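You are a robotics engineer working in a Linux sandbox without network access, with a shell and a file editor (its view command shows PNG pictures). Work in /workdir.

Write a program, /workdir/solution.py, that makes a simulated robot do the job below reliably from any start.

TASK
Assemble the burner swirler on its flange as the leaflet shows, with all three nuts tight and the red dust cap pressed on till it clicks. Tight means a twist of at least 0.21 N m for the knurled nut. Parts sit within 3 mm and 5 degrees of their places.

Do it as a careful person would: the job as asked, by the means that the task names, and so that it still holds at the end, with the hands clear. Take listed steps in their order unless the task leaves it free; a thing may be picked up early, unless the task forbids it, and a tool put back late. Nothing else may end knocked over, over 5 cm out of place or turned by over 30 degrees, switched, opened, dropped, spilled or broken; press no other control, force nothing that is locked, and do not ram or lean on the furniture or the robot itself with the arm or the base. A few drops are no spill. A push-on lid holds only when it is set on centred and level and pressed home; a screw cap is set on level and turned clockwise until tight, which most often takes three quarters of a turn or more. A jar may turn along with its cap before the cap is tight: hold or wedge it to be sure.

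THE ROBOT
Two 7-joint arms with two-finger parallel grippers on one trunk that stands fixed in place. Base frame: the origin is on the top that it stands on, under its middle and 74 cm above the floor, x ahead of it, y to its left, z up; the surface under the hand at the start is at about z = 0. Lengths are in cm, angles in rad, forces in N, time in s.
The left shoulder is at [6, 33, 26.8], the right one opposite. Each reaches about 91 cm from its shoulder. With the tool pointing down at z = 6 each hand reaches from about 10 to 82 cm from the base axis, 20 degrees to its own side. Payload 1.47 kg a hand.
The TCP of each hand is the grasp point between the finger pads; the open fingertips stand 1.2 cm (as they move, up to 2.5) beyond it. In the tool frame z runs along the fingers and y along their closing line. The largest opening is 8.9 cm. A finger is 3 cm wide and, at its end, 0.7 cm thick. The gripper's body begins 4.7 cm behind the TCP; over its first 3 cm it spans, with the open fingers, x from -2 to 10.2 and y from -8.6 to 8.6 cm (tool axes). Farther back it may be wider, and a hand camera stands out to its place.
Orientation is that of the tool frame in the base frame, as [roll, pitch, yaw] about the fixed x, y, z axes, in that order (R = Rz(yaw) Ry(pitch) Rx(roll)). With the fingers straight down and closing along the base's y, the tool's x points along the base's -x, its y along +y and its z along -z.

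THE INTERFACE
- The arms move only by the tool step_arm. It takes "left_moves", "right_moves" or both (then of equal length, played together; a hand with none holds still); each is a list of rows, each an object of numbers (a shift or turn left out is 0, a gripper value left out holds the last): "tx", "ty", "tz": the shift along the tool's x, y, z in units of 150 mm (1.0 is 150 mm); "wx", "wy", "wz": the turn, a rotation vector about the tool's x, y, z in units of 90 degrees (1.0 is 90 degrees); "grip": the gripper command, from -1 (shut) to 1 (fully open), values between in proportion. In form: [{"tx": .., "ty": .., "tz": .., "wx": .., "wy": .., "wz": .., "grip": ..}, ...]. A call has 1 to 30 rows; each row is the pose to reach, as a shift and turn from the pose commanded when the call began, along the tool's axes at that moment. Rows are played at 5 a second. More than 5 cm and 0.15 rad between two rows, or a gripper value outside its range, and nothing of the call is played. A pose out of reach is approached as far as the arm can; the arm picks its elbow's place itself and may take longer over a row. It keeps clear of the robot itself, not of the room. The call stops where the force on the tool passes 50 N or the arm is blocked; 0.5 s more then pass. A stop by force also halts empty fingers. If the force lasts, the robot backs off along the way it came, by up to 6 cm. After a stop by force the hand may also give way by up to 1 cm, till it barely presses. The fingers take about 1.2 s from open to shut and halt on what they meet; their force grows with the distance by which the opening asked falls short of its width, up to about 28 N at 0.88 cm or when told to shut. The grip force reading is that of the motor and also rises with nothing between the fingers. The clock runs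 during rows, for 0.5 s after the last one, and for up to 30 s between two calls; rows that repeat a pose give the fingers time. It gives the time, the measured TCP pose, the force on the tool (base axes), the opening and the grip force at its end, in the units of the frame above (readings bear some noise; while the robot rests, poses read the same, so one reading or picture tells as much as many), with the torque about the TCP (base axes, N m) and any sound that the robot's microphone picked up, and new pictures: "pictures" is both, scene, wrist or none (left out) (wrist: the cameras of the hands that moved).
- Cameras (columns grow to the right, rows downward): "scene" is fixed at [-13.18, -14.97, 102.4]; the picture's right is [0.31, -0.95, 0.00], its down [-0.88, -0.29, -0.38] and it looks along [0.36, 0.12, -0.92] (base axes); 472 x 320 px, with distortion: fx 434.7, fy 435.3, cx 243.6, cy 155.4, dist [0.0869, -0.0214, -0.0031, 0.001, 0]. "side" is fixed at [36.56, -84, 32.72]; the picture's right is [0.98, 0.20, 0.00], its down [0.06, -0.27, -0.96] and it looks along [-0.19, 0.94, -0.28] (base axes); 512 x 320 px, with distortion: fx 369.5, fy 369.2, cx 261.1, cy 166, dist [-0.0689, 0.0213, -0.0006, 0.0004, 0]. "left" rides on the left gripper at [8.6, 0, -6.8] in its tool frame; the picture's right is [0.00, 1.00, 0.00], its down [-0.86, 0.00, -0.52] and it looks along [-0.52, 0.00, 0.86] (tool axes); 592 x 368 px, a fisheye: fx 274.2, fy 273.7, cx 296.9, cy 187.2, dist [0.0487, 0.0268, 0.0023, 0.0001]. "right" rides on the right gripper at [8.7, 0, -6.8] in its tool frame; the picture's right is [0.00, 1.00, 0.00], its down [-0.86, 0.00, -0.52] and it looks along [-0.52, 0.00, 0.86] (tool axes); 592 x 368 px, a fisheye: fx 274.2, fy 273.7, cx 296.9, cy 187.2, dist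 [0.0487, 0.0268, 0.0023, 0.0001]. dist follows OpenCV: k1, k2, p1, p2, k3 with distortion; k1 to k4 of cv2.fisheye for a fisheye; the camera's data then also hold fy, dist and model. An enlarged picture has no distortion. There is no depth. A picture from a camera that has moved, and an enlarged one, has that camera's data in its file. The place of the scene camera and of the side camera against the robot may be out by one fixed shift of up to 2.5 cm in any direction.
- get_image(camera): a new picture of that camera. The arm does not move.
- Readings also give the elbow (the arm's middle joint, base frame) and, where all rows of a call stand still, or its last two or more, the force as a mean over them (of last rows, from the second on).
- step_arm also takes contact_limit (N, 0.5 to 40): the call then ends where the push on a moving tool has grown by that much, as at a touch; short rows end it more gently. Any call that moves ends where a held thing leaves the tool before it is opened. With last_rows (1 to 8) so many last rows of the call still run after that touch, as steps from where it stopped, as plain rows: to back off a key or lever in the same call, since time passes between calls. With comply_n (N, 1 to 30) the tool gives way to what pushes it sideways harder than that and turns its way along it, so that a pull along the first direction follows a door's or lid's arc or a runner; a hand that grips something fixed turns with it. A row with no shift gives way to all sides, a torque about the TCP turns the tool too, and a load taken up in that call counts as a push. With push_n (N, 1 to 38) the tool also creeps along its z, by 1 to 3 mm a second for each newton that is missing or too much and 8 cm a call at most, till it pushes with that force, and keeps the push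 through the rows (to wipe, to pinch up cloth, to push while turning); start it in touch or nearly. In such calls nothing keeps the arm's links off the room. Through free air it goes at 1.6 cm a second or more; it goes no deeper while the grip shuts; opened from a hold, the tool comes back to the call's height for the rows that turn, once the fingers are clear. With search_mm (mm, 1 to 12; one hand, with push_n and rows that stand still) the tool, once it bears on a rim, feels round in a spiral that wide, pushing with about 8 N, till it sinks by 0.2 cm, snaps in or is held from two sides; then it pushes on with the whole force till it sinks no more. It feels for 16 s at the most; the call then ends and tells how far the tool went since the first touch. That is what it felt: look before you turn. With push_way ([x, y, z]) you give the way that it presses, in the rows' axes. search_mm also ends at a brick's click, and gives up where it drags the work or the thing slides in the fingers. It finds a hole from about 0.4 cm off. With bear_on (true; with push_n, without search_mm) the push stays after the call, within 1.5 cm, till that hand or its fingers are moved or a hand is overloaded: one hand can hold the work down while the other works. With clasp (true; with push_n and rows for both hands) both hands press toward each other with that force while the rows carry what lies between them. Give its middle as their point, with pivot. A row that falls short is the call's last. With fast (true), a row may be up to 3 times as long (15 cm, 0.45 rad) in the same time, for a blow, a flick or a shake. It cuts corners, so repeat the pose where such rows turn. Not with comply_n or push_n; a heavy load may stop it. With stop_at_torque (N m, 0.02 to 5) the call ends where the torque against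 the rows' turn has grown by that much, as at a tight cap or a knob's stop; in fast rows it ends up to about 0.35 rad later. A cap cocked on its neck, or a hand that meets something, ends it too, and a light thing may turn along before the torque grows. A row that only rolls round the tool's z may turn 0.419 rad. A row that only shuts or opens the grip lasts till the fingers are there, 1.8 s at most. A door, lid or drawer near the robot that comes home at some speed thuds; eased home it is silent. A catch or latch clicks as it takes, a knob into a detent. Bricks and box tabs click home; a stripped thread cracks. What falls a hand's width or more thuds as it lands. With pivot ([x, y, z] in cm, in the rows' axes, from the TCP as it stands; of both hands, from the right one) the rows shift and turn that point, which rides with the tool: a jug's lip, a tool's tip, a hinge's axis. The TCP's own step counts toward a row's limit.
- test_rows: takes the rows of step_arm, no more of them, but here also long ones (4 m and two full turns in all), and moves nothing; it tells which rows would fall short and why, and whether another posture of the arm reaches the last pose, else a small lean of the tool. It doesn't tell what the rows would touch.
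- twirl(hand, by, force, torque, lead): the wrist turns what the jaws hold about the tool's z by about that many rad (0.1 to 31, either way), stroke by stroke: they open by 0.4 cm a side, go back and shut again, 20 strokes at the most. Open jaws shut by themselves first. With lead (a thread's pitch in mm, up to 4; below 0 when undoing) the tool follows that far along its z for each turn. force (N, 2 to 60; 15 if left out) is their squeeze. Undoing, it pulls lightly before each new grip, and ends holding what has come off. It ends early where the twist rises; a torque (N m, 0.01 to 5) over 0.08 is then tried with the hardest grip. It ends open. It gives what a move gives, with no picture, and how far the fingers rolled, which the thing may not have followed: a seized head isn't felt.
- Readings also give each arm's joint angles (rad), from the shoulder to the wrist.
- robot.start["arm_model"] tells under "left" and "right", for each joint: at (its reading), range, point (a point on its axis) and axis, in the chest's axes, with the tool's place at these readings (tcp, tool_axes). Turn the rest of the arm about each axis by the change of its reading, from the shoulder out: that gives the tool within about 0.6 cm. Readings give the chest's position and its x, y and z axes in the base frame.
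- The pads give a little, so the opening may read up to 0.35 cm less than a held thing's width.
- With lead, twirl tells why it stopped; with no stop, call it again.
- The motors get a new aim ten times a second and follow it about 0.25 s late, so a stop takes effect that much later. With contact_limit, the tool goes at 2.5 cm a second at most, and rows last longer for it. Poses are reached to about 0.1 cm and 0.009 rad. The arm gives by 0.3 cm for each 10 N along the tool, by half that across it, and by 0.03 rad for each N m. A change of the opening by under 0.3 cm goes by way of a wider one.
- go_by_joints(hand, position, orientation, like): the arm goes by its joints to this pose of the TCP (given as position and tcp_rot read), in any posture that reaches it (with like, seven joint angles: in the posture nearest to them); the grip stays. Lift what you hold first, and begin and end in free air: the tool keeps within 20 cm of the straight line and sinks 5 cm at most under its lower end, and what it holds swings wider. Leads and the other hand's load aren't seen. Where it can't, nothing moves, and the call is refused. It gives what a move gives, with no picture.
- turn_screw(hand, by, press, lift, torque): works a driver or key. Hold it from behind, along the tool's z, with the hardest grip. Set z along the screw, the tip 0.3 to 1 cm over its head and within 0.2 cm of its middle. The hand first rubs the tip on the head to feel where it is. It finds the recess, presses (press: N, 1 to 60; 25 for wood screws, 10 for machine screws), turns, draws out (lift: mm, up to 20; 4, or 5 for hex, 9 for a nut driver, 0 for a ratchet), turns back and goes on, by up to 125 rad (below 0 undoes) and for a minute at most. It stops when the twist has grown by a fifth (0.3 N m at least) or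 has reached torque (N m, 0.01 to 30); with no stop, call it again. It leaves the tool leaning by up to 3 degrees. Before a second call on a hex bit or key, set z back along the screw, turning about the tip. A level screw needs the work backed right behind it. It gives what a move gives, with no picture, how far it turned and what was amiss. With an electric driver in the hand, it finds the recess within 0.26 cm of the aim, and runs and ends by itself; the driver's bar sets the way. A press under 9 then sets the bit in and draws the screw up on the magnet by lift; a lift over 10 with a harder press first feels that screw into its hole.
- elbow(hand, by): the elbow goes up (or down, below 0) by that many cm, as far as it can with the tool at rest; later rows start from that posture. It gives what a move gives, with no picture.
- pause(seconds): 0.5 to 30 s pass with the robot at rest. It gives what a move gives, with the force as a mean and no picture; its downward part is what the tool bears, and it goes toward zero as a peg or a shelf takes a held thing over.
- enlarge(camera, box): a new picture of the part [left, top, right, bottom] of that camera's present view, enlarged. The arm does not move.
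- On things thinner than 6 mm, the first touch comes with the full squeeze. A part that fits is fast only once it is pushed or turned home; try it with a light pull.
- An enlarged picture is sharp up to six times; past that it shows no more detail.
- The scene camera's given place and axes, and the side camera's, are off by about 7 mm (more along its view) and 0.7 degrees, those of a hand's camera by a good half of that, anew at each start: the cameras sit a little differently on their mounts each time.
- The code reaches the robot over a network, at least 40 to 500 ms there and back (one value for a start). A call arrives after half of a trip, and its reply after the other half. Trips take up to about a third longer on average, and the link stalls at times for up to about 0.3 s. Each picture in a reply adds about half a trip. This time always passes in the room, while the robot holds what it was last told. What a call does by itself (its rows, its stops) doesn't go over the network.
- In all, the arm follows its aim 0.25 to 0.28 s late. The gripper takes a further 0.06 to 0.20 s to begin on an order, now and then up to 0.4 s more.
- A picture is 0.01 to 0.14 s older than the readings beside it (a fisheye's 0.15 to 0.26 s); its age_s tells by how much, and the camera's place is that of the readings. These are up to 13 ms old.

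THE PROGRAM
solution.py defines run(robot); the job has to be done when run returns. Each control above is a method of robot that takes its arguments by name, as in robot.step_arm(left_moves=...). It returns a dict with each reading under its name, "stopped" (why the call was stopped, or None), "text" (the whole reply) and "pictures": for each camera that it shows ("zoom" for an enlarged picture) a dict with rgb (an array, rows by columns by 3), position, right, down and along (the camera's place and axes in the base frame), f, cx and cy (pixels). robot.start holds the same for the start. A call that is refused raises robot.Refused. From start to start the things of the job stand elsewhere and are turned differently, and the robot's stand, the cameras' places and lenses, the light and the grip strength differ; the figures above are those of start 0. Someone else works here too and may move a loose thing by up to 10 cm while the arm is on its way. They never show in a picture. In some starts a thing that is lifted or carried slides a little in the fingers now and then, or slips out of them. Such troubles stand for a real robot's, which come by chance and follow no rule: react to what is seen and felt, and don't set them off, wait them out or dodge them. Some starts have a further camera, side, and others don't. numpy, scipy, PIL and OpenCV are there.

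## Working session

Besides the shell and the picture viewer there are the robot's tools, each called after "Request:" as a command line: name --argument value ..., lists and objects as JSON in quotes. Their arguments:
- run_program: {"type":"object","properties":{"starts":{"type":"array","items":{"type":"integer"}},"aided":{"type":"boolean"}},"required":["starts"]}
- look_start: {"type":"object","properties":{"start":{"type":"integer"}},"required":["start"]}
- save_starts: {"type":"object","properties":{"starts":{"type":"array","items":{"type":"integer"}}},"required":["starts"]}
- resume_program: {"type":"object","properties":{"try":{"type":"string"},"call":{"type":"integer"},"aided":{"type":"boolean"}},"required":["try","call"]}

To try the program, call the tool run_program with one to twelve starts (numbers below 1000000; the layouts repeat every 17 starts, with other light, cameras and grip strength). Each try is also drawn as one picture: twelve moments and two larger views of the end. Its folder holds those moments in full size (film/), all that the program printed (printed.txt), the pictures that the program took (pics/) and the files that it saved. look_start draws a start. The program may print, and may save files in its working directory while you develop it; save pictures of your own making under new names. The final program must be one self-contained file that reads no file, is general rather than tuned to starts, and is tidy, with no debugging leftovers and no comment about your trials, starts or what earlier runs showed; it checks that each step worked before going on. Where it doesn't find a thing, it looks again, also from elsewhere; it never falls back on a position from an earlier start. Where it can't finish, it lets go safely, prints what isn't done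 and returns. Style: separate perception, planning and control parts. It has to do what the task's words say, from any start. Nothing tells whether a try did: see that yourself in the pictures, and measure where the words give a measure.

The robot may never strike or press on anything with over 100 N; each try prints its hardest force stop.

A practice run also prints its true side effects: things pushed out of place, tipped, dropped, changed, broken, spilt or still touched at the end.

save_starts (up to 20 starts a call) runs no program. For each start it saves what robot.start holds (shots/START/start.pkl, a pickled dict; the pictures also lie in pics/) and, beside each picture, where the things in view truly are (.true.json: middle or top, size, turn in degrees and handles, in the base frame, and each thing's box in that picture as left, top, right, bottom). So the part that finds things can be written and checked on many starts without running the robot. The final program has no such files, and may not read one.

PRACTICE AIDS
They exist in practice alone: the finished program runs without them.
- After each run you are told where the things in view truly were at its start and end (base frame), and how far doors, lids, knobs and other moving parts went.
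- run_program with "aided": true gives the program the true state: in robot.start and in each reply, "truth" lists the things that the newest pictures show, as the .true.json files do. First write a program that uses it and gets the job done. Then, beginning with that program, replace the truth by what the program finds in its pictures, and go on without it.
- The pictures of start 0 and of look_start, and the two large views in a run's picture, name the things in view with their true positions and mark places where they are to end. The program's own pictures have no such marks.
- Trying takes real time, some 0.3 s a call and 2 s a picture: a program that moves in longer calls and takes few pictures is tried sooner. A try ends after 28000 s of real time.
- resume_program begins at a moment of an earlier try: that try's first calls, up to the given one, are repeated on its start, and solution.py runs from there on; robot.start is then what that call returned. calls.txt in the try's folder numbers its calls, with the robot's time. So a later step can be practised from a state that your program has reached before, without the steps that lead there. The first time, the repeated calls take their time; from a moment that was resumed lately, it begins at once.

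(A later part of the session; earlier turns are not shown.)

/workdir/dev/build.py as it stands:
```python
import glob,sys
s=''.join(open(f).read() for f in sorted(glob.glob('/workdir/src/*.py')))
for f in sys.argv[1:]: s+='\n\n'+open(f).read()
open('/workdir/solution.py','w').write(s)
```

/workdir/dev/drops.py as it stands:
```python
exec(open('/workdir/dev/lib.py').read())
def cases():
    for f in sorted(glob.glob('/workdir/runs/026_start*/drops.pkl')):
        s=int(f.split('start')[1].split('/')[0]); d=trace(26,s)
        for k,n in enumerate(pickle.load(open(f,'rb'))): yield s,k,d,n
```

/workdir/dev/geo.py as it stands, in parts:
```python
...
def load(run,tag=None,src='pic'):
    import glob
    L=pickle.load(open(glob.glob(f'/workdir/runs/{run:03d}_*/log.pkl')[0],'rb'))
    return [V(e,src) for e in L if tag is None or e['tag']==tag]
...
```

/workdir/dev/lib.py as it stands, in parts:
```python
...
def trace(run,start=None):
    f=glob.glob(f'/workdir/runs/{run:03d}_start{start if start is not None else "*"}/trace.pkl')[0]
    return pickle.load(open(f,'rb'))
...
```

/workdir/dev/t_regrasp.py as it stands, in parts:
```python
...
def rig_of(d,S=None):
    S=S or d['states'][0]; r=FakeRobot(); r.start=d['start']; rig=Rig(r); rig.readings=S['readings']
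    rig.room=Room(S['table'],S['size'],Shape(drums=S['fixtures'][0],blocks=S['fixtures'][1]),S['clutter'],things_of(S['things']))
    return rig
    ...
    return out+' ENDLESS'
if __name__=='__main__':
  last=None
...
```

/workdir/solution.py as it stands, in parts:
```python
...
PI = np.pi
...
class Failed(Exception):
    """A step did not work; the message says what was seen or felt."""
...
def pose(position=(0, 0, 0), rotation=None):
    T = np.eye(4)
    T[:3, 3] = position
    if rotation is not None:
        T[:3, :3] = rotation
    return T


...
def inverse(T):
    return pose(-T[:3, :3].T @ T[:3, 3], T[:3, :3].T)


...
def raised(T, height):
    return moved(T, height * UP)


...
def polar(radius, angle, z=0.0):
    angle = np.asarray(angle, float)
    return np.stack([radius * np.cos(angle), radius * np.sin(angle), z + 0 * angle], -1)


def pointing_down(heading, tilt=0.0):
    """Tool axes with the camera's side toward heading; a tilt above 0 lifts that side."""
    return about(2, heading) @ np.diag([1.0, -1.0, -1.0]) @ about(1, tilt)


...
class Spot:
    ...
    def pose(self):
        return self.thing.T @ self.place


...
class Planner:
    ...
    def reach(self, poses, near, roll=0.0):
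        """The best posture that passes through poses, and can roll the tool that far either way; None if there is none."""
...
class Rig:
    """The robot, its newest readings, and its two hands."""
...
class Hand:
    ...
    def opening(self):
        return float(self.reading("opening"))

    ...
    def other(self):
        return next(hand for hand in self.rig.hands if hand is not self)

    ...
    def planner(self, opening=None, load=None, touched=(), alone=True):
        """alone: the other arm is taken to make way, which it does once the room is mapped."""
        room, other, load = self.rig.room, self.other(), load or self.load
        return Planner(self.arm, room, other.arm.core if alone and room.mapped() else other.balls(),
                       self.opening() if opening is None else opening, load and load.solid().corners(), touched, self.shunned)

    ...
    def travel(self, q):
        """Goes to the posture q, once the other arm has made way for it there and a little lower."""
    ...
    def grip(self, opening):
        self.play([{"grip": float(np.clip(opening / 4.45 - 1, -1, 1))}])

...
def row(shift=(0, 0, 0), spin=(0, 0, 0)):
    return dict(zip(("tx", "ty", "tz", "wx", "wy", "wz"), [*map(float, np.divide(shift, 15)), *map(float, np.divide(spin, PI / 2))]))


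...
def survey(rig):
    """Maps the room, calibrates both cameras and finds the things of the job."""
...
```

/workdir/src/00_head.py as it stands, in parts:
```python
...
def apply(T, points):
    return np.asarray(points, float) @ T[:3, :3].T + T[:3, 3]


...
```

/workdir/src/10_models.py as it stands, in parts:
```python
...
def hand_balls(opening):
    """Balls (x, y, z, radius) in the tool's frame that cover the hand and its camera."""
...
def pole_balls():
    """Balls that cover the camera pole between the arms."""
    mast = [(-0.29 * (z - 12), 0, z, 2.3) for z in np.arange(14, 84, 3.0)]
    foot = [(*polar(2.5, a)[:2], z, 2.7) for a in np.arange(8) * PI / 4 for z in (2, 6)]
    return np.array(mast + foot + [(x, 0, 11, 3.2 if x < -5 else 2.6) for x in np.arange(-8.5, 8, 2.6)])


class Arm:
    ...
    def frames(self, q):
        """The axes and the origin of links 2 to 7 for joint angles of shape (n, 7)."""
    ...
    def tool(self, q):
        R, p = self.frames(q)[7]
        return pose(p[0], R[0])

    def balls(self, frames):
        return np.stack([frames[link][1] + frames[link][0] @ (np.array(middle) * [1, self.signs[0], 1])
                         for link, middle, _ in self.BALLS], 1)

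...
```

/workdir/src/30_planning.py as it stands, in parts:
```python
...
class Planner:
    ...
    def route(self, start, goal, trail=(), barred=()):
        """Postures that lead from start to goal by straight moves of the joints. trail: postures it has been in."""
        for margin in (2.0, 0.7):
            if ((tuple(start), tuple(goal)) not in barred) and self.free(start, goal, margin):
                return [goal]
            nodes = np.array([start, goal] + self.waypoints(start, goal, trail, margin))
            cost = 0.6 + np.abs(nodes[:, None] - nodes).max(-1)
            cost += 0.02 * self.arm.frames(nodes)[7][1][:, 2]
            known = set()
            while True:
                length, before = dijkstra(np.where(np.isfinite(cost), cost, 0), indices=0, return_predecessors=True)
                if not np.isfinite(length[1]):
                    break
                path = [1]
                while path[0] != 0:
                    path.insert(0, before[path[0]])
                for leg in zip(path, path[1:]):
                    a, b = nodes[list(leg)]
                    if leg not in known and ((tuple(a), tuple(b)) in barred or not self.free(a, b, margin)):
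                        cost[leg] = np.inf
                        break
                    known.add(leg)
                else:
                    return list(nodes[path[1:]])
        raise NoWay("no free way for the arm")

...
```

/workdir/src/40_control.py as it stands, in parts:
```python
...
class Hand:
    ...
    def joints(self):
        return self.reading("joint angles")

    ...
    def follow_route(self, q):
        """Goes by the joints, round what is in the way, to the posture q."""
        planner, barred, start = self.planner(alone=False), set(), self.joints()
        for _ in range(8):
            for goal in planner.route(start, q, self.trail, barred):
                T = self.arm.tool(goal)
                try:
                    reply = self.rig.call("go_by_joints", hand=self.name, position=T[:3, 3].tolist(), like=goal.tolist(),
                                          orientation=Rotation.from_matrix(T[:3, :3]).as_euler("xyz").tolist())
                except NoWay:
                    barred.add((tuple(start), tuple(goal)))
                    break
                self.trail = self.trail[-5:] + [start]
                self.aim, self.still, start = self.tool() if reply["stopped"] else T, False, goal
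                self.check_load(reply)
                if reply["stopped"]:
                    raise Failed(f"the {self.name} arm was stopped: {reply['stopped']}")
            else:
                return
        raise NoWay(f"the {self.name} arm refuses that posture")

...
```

```bash
cd /workdir; cat > dev/t_refused.py <<'EOF'
exec(open('/workdir/dev/t_regrasp.py').read().split("if __name__")[0])
def cats(h,q,opening=4.3):
    arm=h.arm; fr=arm.frames(q); m=np.c_[arm.balls(fr)[0],arm.radii]; hb=hand_balls(opening); hb=np.c_[apply(arm.tool(q),hb[:,:3]),hb[:,3]]
    g=lambda a,b: (np.linalg.norm(a[:,None,:3]-b[None,:,:3],axis=2)-a[:,None,3]-b[None,:,3]).min()
    L=arm.links
    return dict(l5col=g(m[L==5],arm.column),l6col=g(m[L==6],arm.column),hcol=g(hb,arm.column),l5up=g(m[L==5],m[:6]),l6up=g(m[L==6],m[:6]),hup=g(hb,m[:6]),hfore=g(hb[-3:],m[(L==4)|(L==5)]),pole=g(m,pole_balls()),hpole=g(hb,pole_balls()),l34col=g(m[(L==3)|(L==4)],arm.column))
if __name__=='__main__':
  for f in sorted(glob.glob('/workdir/runs/02[5-9]_*/trace.pkl')):
    d=pickle.load(open(f,'rb')); seen=[]
    for S in d['states']:
        if 'refuses that' in S.get('failed','') or 'no free way' in S.get('failed',''):
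            l=S['local']; q=l.get('q',l.get('goal'))
            if q is None: continue
            rig=rig_of(d,S); h=rig.hands['right' in S['failed']] if 'refuses' in S['failed'] else min(rig.hands,key=lambda h:np.abs(h.joints()-l['start']).max())
            if any(np.abs(q-o).max()<.5 for o in seen): continue
            seen.append(q); T=h.arm.tool(q)
            print(f.split('/')[-2][:-0 or None].replace('_start','.'),'R' if 'refuses' in S['failed'] else 'W',h.name[0],T[:3,3].round(0),q.round(1),' '.join('%s %.1f'%kv for kv in cats(h,q).items() if kv[1]<7))
EOF
OMP_NUM_THREADS=1 python3 dev/t_refused.py; python3 -c "
import pickle
d=pickle.load(open('/workdir/runs/027_start0/trace.pkl','rb')); print(d['start']['arm_model']['right']['range'])"
```

```text
025.0 R r [ 15. -31.   9.] [ 1.1 -1.5 -1.2  3.  -0.8  1.9  1. ] l6col 5.7 hcol 1.8 l5up 6.8 l6up 6.6 hup 4.6
025.2 R l [10. 25.  9.] [ 2.1 -1.5 -1.2  3.  -0.8  1.8  0.9] l6col 5.3 hcol 1.8 l5up 6.6 l6up 6.2 hup 4.2
025.6 W r [-16.  -9.  11.] [ 2.4 -0.3 -0.1  2.7 -0.   0.7  0.4] pole 4.0 hpole 4.9
026.31 W r [-5. 11. 11.] [-2.6 -1.4 -1.4  2.2 -1.3  1.6 -0.6] pole 3.2 hpole 2.3
027.0 R r [ 15. -32.   9.] [ 1.1 -1.5 -1.2  3.  -0.8  1.9  1. ] l6col 5.7 hcol 1.8 l5up 6.8 l6up 6.6 hup 4.5
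027.0 R r [ 16. -32.   9.] [ 2.4  1.1 -2.2  3.   0.6  1.6 -0.6] l6col 6.8 hcol 3.0 l5up 5.5 hup 5.4 pole 5.1
027.0 R r [ 16. -32.   9.] [ 0.3 -0.5 -0.3  3.  -0.1  1.3  0.1] hcol 2.0 l5up 7.0 hup 6.2
027.0 R r [ 16. -32.   9.] [-0.3 -0.6  0.4  3.   0.2  1.4 -0.1] hcol 2.0 l5up 5.6 hup 5.5
027.0 R r [ 16. -32.   9.] [-1.9  1.4  1.8  2.9 -0.8  1.8  1. ] hcol 2.0 l5up 4.6 l6up 3.9 hup 1.9
027.0 R l [ 2. 24. 31.] [ 2.3 -1.4 -0.1  2.6 -0.1  1.9 -1.6] hcol 5.3 hup 1.7
027.0 R l [ 1. 25.  9.] [-2.2  1.5 -1.9  3.   0.9  1.9 -0.9] l6col 5.5 hcol 1.7 l5up 4.2 l6up 6.7 hup 4.7
027.0 R l [ 1. 25.  9.] [-2.1  0.9 -2.   2.9  0.6  1.6 -0.6] hcol 1.8 hup 6.4 pole 4.1 hpole 6.9
027.0 W l [ 1. 25.  9.] [ 0.   1.4  1.8  2.9 -0.8  1.8  1. ] hcol 1.8 l5up 4.2 l6up 4.1 hup 2.2 pole 4.1 hpole 6.9
027.0 W l [ 1. 25.  9.] [ 1.9 -0.5  0.1  3.   0.1  1.3  0. ] hcol 1.8 l5up 6.6 hup 6.4 pole 4.1 hpole 6.9
027.0 R l [ 1. 25.  9.] [ 1.4 -0.6  0.7  3.   0.4  1.4 -0.3] hcol 1.8 l5up 4.4 l6up 5.2 hup 4.2 pole 4.1 hpole 6.9
027.0 R l [ 1. 25.  9.] [ 2.5 -0.6 -0.6  3.  -0.2  1.3  0.3] hcol 1.8 l5up 6.8 hup 6.4 pole 4.1 hpole 6.9
027.1 W r [-18.   1.  12.] [ 1.5  1.   0.7  1.3  0.1  2.  -2.5] pole 3.4 hpole 2.8
027.1 W r [-20.  -4.  16.] [ 1.3 -0.3  1.   2.4  0.3  0.9 -2.6] pole 2.3 hpole 6.4
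027.1 W r [-20.  -8.  15.] [ 2.1 -0.4  0.4  2.7 -0.2  0.6 -2. ] 
027.1 W r [-22.  -7.  15.] [ 2.  -0.2  0.5  2.5 -0.3  0.8 -1.4] 
027.1 W r [-20.  -4.  16.] [ 1.1 -0.4  1.2  2.4  0.5  1.  -1.2] pole 3.4
027.1 W r [-20.  -4.  16.] [ 1.2 -0.3  1.1  2.4  0.4  0.9 -0.6] pole 2.6 hpole 6.5
027.1 W r [-24.  -4.  15.] [ 1.7  0.2  0.8  2.1 -0.3  1.2 -0.4] pole 3.2
027.1 W r [-20.  -4.  16.] [ 1.1 -0.4  1.1  2.4  0.4  0.9  0.4] pole 3.2 hpole 6.4
027.1 W r [-22.  -0.  15.] [ 0.3 -0.7  1.7  2.   0.7  1.5 -0.3] pole 3.1
027.1 W r [-20.  -4.  16.] [ 1.2 -0.4  1.1  2.4  0.4  0.9  2. ] pole 2.9 hpole 4.0
027.1 W r [-20.  -4.  24.] [-1.9  0.5 -2.2  2.3  0.4  1.2 -1.2] pole 2.7 hpole 5.0
027.1 W r [-19.  -3.  14.] [-2.1  0.4 -1.9  2.4  0.5  0.9 -2.8] pole 2.9 hpole 4.6
027.1 W r [-19.  -3.  14.] [-2.3  0.7 -1.8  2.4  0.8  1.1 -1.9] pole 4.3 hpole 6.2
027.1 W r [-23.  -3.  13.] [-2.6  0.4 -1.3  2.1  0.2  1.1 -0.9] 
027.1 W r [-19.  -3.  14.] [-2.2  0.5 -1.8  2.4  0.6  1.   0.3] pole 3.7 hpole 4.6
027.1 W r [-19.  -3.  14.] [-2.2  0.4 -1.9  2.4  0.5  0.9  0.9] pole 3.1 hpole 5.0
027.1 W r [-19.  -3.  14.] [-2.2  0.5 -1.9  2.4  0.6  1.   1.9] pole 3.5 hpole 3.1
027.1 W r [-24.   1.  11.] [ 1.1  0.9  1.1  1.9 -0.   1.2 -2. ] pole 3.8 hpole 4.8
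027.1 W r [-24.   1.  11.] [ 0.9  1.4  1.5  1.9 -0.6  1.4 -1.6] pole 6.5 hpole 4.8
027.1 W r [-24.   1.  11.] [-2.2 -1.  -1.9  1.9 -0.2  1.3 -1.9] pole 5.4 hpole 4.8
027.10 W r [-20.  -4.  16.] [ 1.3 -0.3  1.   2.4  0.3  0.9 -2.6] pole 2.4 hpole 6.5
027.10 W r [-21.  -8.  15.] [ 2.1 -0.4  0.4  2.7 -0.2  0.6 -2. ] 
027.10 W r [-22.  -8.  15.] [ 2.  -0.2  0.5  2.5 -0.3  0.8 -1.4] 
027.10 W r [-20.  -4.  16.] [ 1.1 -0.4  1.2  2.4  0.5  1.  -1.2] pole 3.5
027.10 W r [-20.  -4.  16.] [ 1.2 -0.3  1.1  2.4  0.4  0.9 -0.6] pole 2.8 hpole 6.6
027.10 W r [-24.  -4.  15.] [ 1.7  0.2  0.8  2.1 -0.3  1.2 -0.4] pole 3.3
027.10 W r [-20.  -4.  16.] [ 1.1 -0.4  1.1  2.4  0.4  0.9  0.4] pole 3.3 hpole 6.5
027.10 W r [-22.  -1.  15.] [ 0.3 -0.7  1.7  2.   0.7  1.5 -0.3] pole 3.2
027.10 W r [-20.  -4.  16.] [ 1.2 -0.4  1.1  2.4  0.4  0.9  2. ] pole 3.1 hpole 4.1
027.10 W r [-20.  -4.  16.] [ 1.1 -0.5  1.2  2.4  0.5  1.   1.5] pole 3.8 hpole 3.7
027.10 W r [-17.  -6.  15.] [ 2.2 -0.5  0.   2.8  0.2  0.5  2.6] pole 3.6 hpole 3.5
027.10 W r [-20.  -4.  24.] [ 0.9 -0.8  1.1  2.2  0.7  1.4 -2.5] pole 3.3 hpole 5.7
027.10 W r [-20.  -4.  24.] [-2.   0.5 -2.2  2.3  0.5  1.2 -2.8] pole 3.0 hpole 5.1
027.10 W r [-17. -11.  23.] [ 2.5 -0.8 -0.   2.8 -0.2  0.9 -2.6] 
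027.10 W r [-20.  -4.  24.] [ 0.8 -0.9  1.1  2.2  0.8  1.5 -1.4] pole 3.3 hpole 5.1
027.10 W r [-27.  -4.  23.] [ 0.6 -0.4  1.7  1.9  0.2  1.4 -0.9] 
027.10 W r [-20.  -4.  24.] [-2.   0.6 -2.1  2.3  0.5  1.2  0.9] pole 3.2 hpole 5.4
027.10 W r [-20.  -4.  24.] [-2.   0.5 -2.2  2.3  0.5  1.2  2.5] pole 3.0 hpole 5.8
027.10 W r [-20.  -4.  24.] [-1.7  0.4 -2.4  2.3  0.3  1.2  1.6] pole 1.9 hpole 1.6
027.10 W r [ 41. -13.  33.] [ 0.5 -0.2  0.   2.   0.   1.4 -1.6] 
027.10 W r [-20.  -5.  14.] [-1.8  0.3 -2.2  2.5  0.3  0.8 -1. ] pole 3.2
027.10 W r [-20.  -5.  14.] [-1.9  0.3 -2.1  2.5  0.4  0.9 -1.6] pole 3.9
027.10 R r [33. 18. 16.] [ 1.1  0.4  0.   1.7 -0.   1.   0.9] 
027.10 R r [32. 18. 16.] [ 0.8  0.4  0.3  1.7 -0.2  1.  -2.2] 
027.11 W r [-21.  -3.  11.] [ 1.2  1.1  1.1  1.6 -0.2  1.7 -2.2] pole 3.2 hpole 3.5
027.11 W r [-25.   6.  32.] [-0.  -1.4  0.9  1.6  1.4  2.2 -1.6] pole 1.1
027.16 W r [25. 11. 15.] [ 1.3  0.1 -0.2  2.1  0.   0.9 -0.3] 
027.16 W r [25. 10. 15.] [ 1.4  0.1 -0.3  2.1  0.   0.9  0.9] 
027.2 R l [11. 65. 11.] [-0.1 -0.7 -1.6  2.4 -0.2  1.1  1.2] 
027.2 R l [10. 25.  9.] [ 2.4 -1.5 -1.3  2.9 -0.8  2.   1. ] hcol 1.9 hup 6.0
027.2 R l [10. 25.  9.] [ 1.2 -0.5 -0.   3.  -0.   1.3  0. ] hcol 1.9 l5up 6.8 hup 6.0
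027.2 R l [10. 25.  9.] [ 1.7 -0.6 -0.7  3.  -0.3  1.4  0.3] hcol 1.9 l5up 7.0 hup 6.0
027.2 R l [10. 25.  9.] [ 0.6 -0.6  0.6  3.   0.3  1.4 -0.3] hcol 1.9 l5up 4.8 l6up 5.9 hup 4.6
027.2 R l [10. 25.  9.] [-0.9  1.3  1.9  2.9 -0.8  1.8  0.9] hcol 1.9 l5up 4.3 l6up 3.6 hup 1.6
027.2 R l [10. 25.  9.] [-1.2  0.8  2.3  2.9 -0.4  1.5  0.4] hcol 1.9 l5up 4.2 l6up 4.7 hup 3.2
027.2 R l [10. 25.  9.] [-1.7  0.6  2.8  3.  -0.2  1.4  0.1] hcol 1.9 l5up 5.7 hup 5.8
027.7 W l [ 0. 12. 37.] [ 1.8 -0.8  0.   2.3  0.   1.7  0. ] hpole 3.1
[[-3.05433, 3.05433], [-2.02458, 2.05949], [-3.05433, 3.05433], [-0.05236, 3.15905], [-3.05433, 3.05433], [-1.65806, 3.10669], [-3.05433, 3.05433]]
```

```bash
cd /workdir; cat > dev/f_reach.py <<'EOF'
def run(robot):
    import pickle
    rig=Rig(robot); survey(rig); rng=np.random.default_rng(int(abs(rig.room.things[0].T[0,3])*1e4)); log=[]; tests=[]
    real=Rig.call; count={'n':0}
    def call(s,control,**a):
        if control!='go_by_joints': return real(s,control,**a)
        h=s.hands[a['hand']=='right']; e=dict(hand=h.name,start=h.joints(),goal=np.array(a['like']),other=h.other().joints(),opening=h.opening(),ok=False); log.append(e)
        if count['n']>=2: log.pop(); raise Failed('enough')
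        try: r=real(s,control,**a)
        except NoWay as x: count['n']+=1; e['why']=str(x); raise
        e.update(ok=True,end=h.joints(),stopped=r['stopped']); return r
    Rig.call=call
    def test(h,T):
        way=inverse(h.aim)@T
        try: return robot.test_rows(**{h.name+'_moves':[row(way[:3,3],Rotation.from_matrix(way[:3,:3]).as_rotvec())]})['text']
        except robot.Refused as x: return 'REFUSED '+str(x)
    t0=rig.readings['clock']
    try:
      for h in rig.hands: h.grip(4.3)
      while rig.readings['clock']<t0+800:
        h=rig.hands[rng.integers(2)]; cat=rng.choice(['own','own','other','pole'])
        c={'own':h.arm.shoulder,'other':h.other().arm.shoulder,'pole':np.zeros(3)}[cat]*[1,1,0]; az0=rng.uniform(-2.2,2.2) if cat!='pole' else rng.uniform(-PI,PI); done=0
        for _ in range(400):
            T=pose(c+polar(rng.uniform(8,19 if cat=='own' else 14),az0+rng.uniform(-.5,.5),rng.uniform(5.5,12)),pointing_down(rng.uniform(-PI,PI),np.radians(rng.uniform(-40,70))))
            h.shunned=[]; o=h.planner().reach([T],h.joints())
            if not o or o.clearance>4.5 and o.q[3]<2.75: continue
            count['n']=0; e=dict(cat=cat,hand=h.name,T=T,q=o.q); tests.append(e)
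            try:
                h.travel(o.q); e['ok']=True; e['down']=test(h,raised(T,2.8-T[2,3]))
            except Failed as x:
                e['ok']=False; e['why']=str(x); e['direct']=test(h,T); e['from']=h.joints()
            done+=1
            if done>=7 or rig.readings['clock']>t0+800: break
        rig.call('pause',seconds=.5)
    finally:
        pickle.dump(dict(start={k:v for k,v in robot.start.items() if k!='pictures'},log=log,tests=tests),open('reach.pkl','wb'))
        print(len(tests),sum(e.get('ok',0) for e in tests),len(log))
EOF
python3 dev/build.py dev/f_reach.py; python3 -c "import ast;ast.parse(open('solution.py').read())"
```

```text
(no output)
```

Request:
run_program --starts '[4,5,12,15,6,9]'

```text
start 4: the program ran to its end; ended at 992 s after 510 calls; force stops 0; side effects: none; picture: runs/028_start4/film.png
truly, at the start (base frame, cm): burner flange middle [27.1, 17.9, 3.5], turned -115.0 degrees; swirl vane middle [25.4, 49.2, 3.2], turned 6.0 degrees; swirl vane middle [25.7, 45.6, 3.2], turned 6.0 degrees; swirl vane middle [26.0, 42.0, 3.2], turned 6.0 degrees; swirl vane middle [26.4, 38.4, 3.2], turned 6.0 degrees; swirl vane middle [26.7, 34.8, 3.2], turned 6.0 degrees; swirl vane middle [20.2, 46.9, 3.2], turned 6.0 degrees; swirl vane middle [20.5, 43.3, 3.2], turned 6.0 degrees; swirl vane middle [20.8, 39.7, 3.2], turned 6.0 degrees; swirl vane middle [21.2, 36.1, 3.2], turned 6.0 degrees; hub cone middle [34.4, 34.0, 1.6], turned 179.0 degrees; fuel nozzle middle [19.1, 62.3, 1.6], turned 14.0 degrees; outlet cover middle [12.8, -15.1, 2.0], turned 178.0 degrees; copper seal ring middle [11.0, 58.4, 0.5], turned 14.0 degrees; knurled nut middle [20.9, -2.3, 0.8], turned -166.0 degrees;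 knurled nut middle [41.0, -19.3, 0.8], turned -33.0 degrees
truly, at the end (base frame, cm): burner flange middle [27.1, 17.9, 3.5], turned -115.0 degrees; swirl vane middle [25.4, 49.2, 3.2], turned 6.0 degrees; swirl vane middle [25.7, 45.6, 3.2], turned 6.0 degrees; swirl vane middle [26.0, 42.0, 3.2], turned 6.0 degrees; swirl vane middle [26.4, 38.4, 3.2], turned 6.0 degrees; swirl vane middle [26.7, 34.8, 3.2], turned 6.0 degrees; swirl vane middle [20.2, 46.9, 3.2], turned 6.0 degrees; swirl vane middle [20.5, 43.3, 3.2], turned 6.0 degrees; swirl vane middle [20.8, 39.7, 3.2], turned 6.0 degrees; swirl vane middle [21.2, 36.1, 3.2], turned 6.0 degrees; hub cone middle [34.4, 34.0, 1.6], turned 179.0 degrees; fuel nozzle middle [19.1, 62.3, 1.6], turned 14.0 degrees; outlet cover middle [12.8, -15.1, 2.0], turned 178.0 degrees; copper seal ring middle [11.0, 58.4, 0.5], turned 14.0 degrees; knurled nut middle [20.9, -2.3, 0.8], turned -166.0 degrees; knurled nut middle [41.0, -19.3, 0.8], turned -33.0 degrees
112 87 285

start 5: the program ran to its end; ended at 1009 s after 466 calls; force stops 0; side effects: bs vane6 is still touched; picture: runs/028_start5/film.png
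truly, at the start (base frame, cm): burner flange middle [31.2, 15.1, 3.5], turned 88.0 degrees; swirl vane middle [21.8, 49.0, 3.2], turned 25.0 degrees; swirl vane middle [23.3, 45.8, 3.2], turned 25.0 degrees; swirl vane middle [24.8, 42.5, 3.2], turned 25.0 degrees; swirl vane middle [26.3, 39.2, 3.2], turned 25.0 degrees; swirl vane middle [27.9, 36.0, 3.2], turned 25.0 degrees; swirl vane middle [17.7, 45.1, 3.2], turned 25.0 degrees; swirl vane middle [19.2, 41.9, 3.2], turned 25.0 degrees; swirl vane middle [20.7, 38.6, 3.2], turned 25.0 degrees; swirl vane middle [22.2, 35.3, 3.2], turned 25.0 degrees; hub cone middle [23.3, 60.0, 1.6], turned 63.0 degrees; fuel nozzle middle [44.1, 37.7, 1.6], turned -162.0 degrees; outlet cover middle [45.9, -10.0, 2.0], turned 59.0 degrees; copper seal ring middle [44.3, 55.7, 0.5], turned -173.0 degrees; knurled nut middle [21.7, -3.1, 0.8], turned 127.0 degrees; knurled nut middle [30.1, -34.8, 0.8], turned 23.0 degrees
truly, at the end (base frame, cm): burner flange middle [30.9, 15.8, 3.5], turned 84.0 degrees; swirl vane middle [1.5, 44.4, 0.9], turned 178.0 degrees; swirl vane middle [8.0, 46.3, 3.2], turned 87.0 degrees; swirl vane middle [11.9, 46.1, 3.2], turned 88.0 degrees; swirl vane middle [14.1, 46.0, 2.3], turned 88.0 degrees; swirl vane middle [16.8, 47.3, 2.6], turned 35.0 degrees; swirl vane middle [5.5, 41.1, 3.2], turned 88.0 degrees; swirl vane middle [9.1, 40.9, 3.2], turned 88.0 degrees; swirl vane middle [12.7, 40.7, 3.2], turned 88.0 degrees; swirl vane middle [13.7, 39.1, 3.0], turned 88.0 degrees; hub cone middle [22.2, 62.5, 1.6], turned 40.0 degrees; fuel nozzle middle [44.1, 37.7, 1.6], turned -162.0 degrees; outlet cover middle [45.9, -10.0, 2.0], turned 59.0 degrees; copper seal ring middle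 [44.3, 55.7, 0.5], turned -173.0 degrees; knurled nut middle [21.7, -3.1, 0.8], turned 127.0 degrees; knurled nut middle [30.1, -34.8, 0.8], turned 23.0 degrees
102 70 255

start 12: the program ran to its end; ended at 1009 s after 439 calls; force stops 0; side effects: none; picture: runs/028_start12/film.png
truly, at the start (base frame, cm): burner flange middle [24.3, 10.1, 3.5], turned 20.0 degrees; swirl vane middle [21.8, 44.6, 3.2], turned 12.0 degrees; swirl vane middle [22.6, 41.0, 3.2], turned 12.0 degrees; swirl vane middle [23.3, 37.5, 3.2], turned 12.0 degrees; swirl vane middle [24.1, 34.0, 3.2], turned 12.0 degrees; swirl vane middle [24.9, 30.5, 3.2], turned 12.0 degrees; swirl vane middle [16.9, 41.7, 3.2], turned 12.0 degrees; swirl vane middle [17.7, 38.1, 3.2], turned 12.0 degrees; swirl vane middle [18.4, 34.6, 3.2], turned 12.0 degrees; swirl vane middle [19.2, 31.1, 3.2], turned 12.0 degrees; hub cone middle [26.3, 61.7, 1.6], turned -175.0 degrees; fuel nozzle middle [34.0, 26.1, 1.6], turned 117.0 degrees; outlet cover middle [38.9, -31.5, 2.0], turned -148.0 degrees; copper seal ring middle [34.6, 55.0, 0.5], turned 33.0 degrees; knurled nut middle [20.5, -34.3, 0.8], turned -147.0 degrees; knurled nut middle [28.3, -11.5, 0.8], turned 28.0 degrees
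truly, at the end (base frame, cm): burner flange middle [24.3, 10.1, 3.5], turned 20.0 degrees; swirl vane middle [21.8, 44.6, 3.2], turned 12.0 degrees; swirl vane middle [22.6, 41.0, 3.2], turned 12.0 degrees; swirl vane middle [23.3, 37.5, 3.2], turned 12.0 degrees; swirl vane middle [24.1, 34.0, 3.2], turned 12.0 degrees; swirl vane middle [24.9, 30.5, 3.2], turned 12.0 degrees; swirl vane middle [16.9, 41.7, 3.2], turned 12.0 degrees; swirl vane middle [17.7, 38.1, 3.2], turned 12.0 degrees; swirl vane middle [18.4, 34.6, 3.2], turned 12.0 degrees; swirl vane middle [19.2, 31.1, 3.2], turned 12.0 degrees; hub cone middle [26.3, 61.7, 1.6], turned -175.0 degrees; fuel nozzle middle [34.0, 26.1, 1.6], turned 117.0 degrees; outlet cover middle [38.9, -31.5, 2.0], turned -148.0 degrees; copper seal ring middle [34.6, 55.0, 0.5], turned 33.0 degrees; knurled nut middle [20.5, -34.3, 0.8], turned -147.0 degrees; knurled nut middle [28.3, -11.5, 0.8], turned 28.0 degrees
95 72 235

start 15: the program ran to its end; ended at 992 s after 527 calls; force stops 0; side effects: none; picture: runs/028_start15/film.png
truly, at the start (base frame, cm): burner flange middle [35.2, 16.3, 3.5], turned -74.0 degrees; swirl vane middle [40.3, 47.0, 3.2], turned -16.0 degrees; swirl vane middle [39.3, 43.5, 3.2], turned -16.0 degrees; swirl vane middle [38.3, 40.1, 3.2], turned -16.0 degrees; swirl vane middle [37.4, 36.6, 3.2], turned -16.0 degrees; swirl vane middle [36.4, 33.1, 3.2], turned -16.0 degrees; swirl vane middle [34.6, 46.7, 3.2], turned -16.0 degrees; swirl vane middle [33.6, 43.3, 3.2], turned -16.0 degrees; swirl vane middle [32.7, 39.8, 3.2], turned -16.0 degrees; swirl vane middle [31.7, 36.3, 3.2], turned -16.0 degrees; hub cone middle [23.2, 52.8, 1.6],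 turned 40.0 degrees; fuel nozzle middle [40.4, 59.6, 1.6], turned 179.0 degrees; outlet cover middle [19.1, -7.4, 2.0], turned 97.0 degrees; copper seal ring middle [32.1, 59.2, 0.5], turned -84.0 degrees; knurled nut middle [16.6, 11.8, 0.8], turned -52.0 degrees; knurled nut middle [47.1, -20.3, 0.8], turned 122.0 degrees
truly, at the end (base frame, cm): burner flange middle [35.2, 16.3, 3.5], turned -74.0 degrees; swirl vane middle [40.4, 46.9, 3.2], turned -14.0 degrees; swirl vane middle [39.4, 43.4, 3.2], turned -14.0 degrees; swirl vane middle [38.6, 39.9, 3.2], turned -14.0 degrees; swirl vane middle [38.9, 34.3, 2.3], turned 62.0 degrees; swirl vane middle [36.7, 32.6, 3.2], turned -14.0 degrees; swirl vane middle [34.7, 46.5, 3.2], turned -15.0 degrees; swirl vane middle [33.8, 43.0, 3.2], turned -14.0 degrees; swirl vane middle [32.8, 39.2, 3.2], turned -14.0 degrees; swirl vane middle [32.0, 36.1, 3.2], turned -14.0 degrees; hub cone middle [23.2, 52.8, 1.6], turned 40.0 degrees; fuel nozzle middle [40.4, 59.6, 1.6], turned 179.0 degrees; outlet cover middle [12.8, -18.1, 2.0], turned 110.0 degrees; copper seal ring middle [32.1, 59.2, 0.5], turned -84.0 degrees; knurled nut middle [16.6, 11.8, 0.8], turned -52.0 degrees; knurled nut middle [47.1, -20.3, 0.8], turned 122.0 degrees
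116 88 299

start 6: the program ran to its end; ended at 991 s after 483 calls; force stops 0; side effects: none; picture: runs/028_start6/film.png
truly, at the start (base frame, cm): burner flange middle [36.8, 17.0, 3.5], turned -136.0 degrees; swirl vane middle [55.1, 40.4, 3.2], turned -53.0 degrees; swirl vane middle [52.3, 38.2, 3.2], turned -53.0 degrees; swirl vane middle [49.4, 36.0, 3.2], turned -53.0 degrees; swirl vane middle [46.5, 33.8, 3.2], turned -53.0 degrees; swirl vane middle [43.7, 31.6, 3.2], turned -53.0 degrees; swirl vane middle [50.4, 43.6, 3.2], turned -53.0 degrees; swirl vane middle [47.5, 41.4, 3.2], turned -53.0 degrees; swirl vane middle [44.7, 39.2, 3.2], turned -53.0 degrees; swirl vane middle [41.8, 37.0, 3.2], turned -53.0 degrees; hub cone middle [71.2, 30.3, 1.6], turned -66.0 degrees; fuel nozzle middle [54.0, 53.7, 1.6], turned -18.0 degrees; outlet cover middle [23.0, -3.3, 2.0], turned 132.0 degrees; copper seal ring middle [57.4, 31.1, 0.5], turned 57.0 degrees; knurled nut middle [-7.3, -4.0, 0.8], turned -77.0 degrees; knurled nut middle [17.0, -26.2, 0.8], turned 110.0 degrees
truly, at the end (base frame, cm): burner flange middle [36.8, 17.0, 3.5], turned -136.0 degrees; swirl vane middle [55.1, 40.4, 3.2], turned -53.0 degrees; swirl vane middle [52.3, 38.2, 3.2], turned -53.0 degrees; swirl vane middle [49.4, 36.0, 3.2], turned -53.0 degrees; swirl vane middle [46.5, 33.8, 3.2], turned -53.0 degrees; swirl vane middle [43.7, 31.6, 3.2], turned -53.0 degrees; swirl vane middle [50.4, 43.6, 3.2], turned -53.0 degrees; swirl vane middle [47.5, 41.4, 3.2], turned -53.0 degrees; swirl vane middle [44.7, 39.2, 3.2], turned -53.0 degrees; swirl vane middle [41.8, 37.0, 3.2], turned -53.0 degrees; hub cone middle [71.2, 30.3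, 1.6], turned -66.0 degrees; fuel nozzle middle [54.0, 53.7, 1.6], turned -18.0 degrees; outlet cover middle [23.0, -3.3, 2.0], turned 132.0 degrees; copper seal ring middle [57.4, 31.1, 0.5], turned 57.0 degrees; knurled nut middle [-7.3, -4.0, 0.8], turned -77.0 degrees; knurled nut middle [17.0, -26.2, 0.8], turned 110.0 degrees
101 73 271

start 9: the program ran to its end; ended at 982 s after 530 calls; force stops 1, the hardest at 50 N; side effects: none; picture: runs/028_start9/film.png
truly, at the start (base frame, cm): burner flange middle [30.4, 20.7, 3.5], turned -88.0 degrees; swirl vane middle [38.1, 50.1, 3.2], turned -6.0 degrees; swirl vane middle [37.7, 46.5, 3.2], turned -6.0 degrees; swirl vane middle [37.3, 43.0, 3.2], turned -6.0 degrees; swirl vane middle [36.9, 39.4, 3.2], turned -6.0 degrees; swirl vane middle [36.5, 35.8, 3.2], turned -6.0 degrees; swirl vane middle [32.6, 48.9, 3.2], turned -6.0 degrees; swirl vane middle [32.2, 45.3, 3.2], turned -6.0 degrees; swirl vane middle [31.8, 41.8, 3.2], turned -6.0 degrees; swirl vane middle [31.4, 38.2, 3.2], turned -6.0 degrees; hub cone middle [13.6, 65.7, 1.6], turned -25.0 degrees; fuel nozzle middle [35.6, 59.0, 1.6], turned -65.0 degrees; outlet cover middle [20.5, -1.7, 2.0], turned -160.0 degrees; copper seal ring middle [22.4, 70.1, 0.5], turned -86.0 degrees; knurled nut middle [21.8, -30.2, 0.8], turned 21.0 degrees; knurled nut middle [41.7, 2.3, 0.8], turned 54.0 degrees
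truly, at the end (base frame, cm): burner flange middle [30.4, 20.7, 3.5], turned -88.0 degrees; swirl vane middle [38.1, 50.2, 3.2], turned -7.0 degrees; swirl vane middle [37.7, 46.6, 3.2], turned -6.0 degrees; swirl vane middle [37.3, 43.0, 3.2], turned -6.0 degrees; swirl vane middle [36.9, 39.5, 3.2], turned -7.0 degrees; swirl vane middle [36.5, 36.0, 3.2], turned -7.0 degrees; swirl vane middle [32.6, 49.0, 3.2], turned -7.0 degrees; swirl vane middle [32.4, 46.8, 2.3], turned -7.0 degrees; swirl vane middle [31.8, 41.9, 3.2], turned -7.0 degrees; swirl vane middle [31.3, 38.3, 3.2], turned -7.0 degrees; hub cone middle [13.6, 65.7, 1.6], turned -25.0 degrees; fuel nozzle middle [35.6, 59.0, 1.6], turned -65.0 degrees; outlet cover middle [20.5, -1.7, 2.0], turned -160.0 degrees; copper seal ring middle [22.4, 70.1, 0.5], turned -86.0 degrees; knurled nut middle [21.8, -30.2, 0.8], turned 21.0 degrees; knurled nut middle [41.7, 2.3, 0.8], turned 54.0 degrees
126 96 291
```

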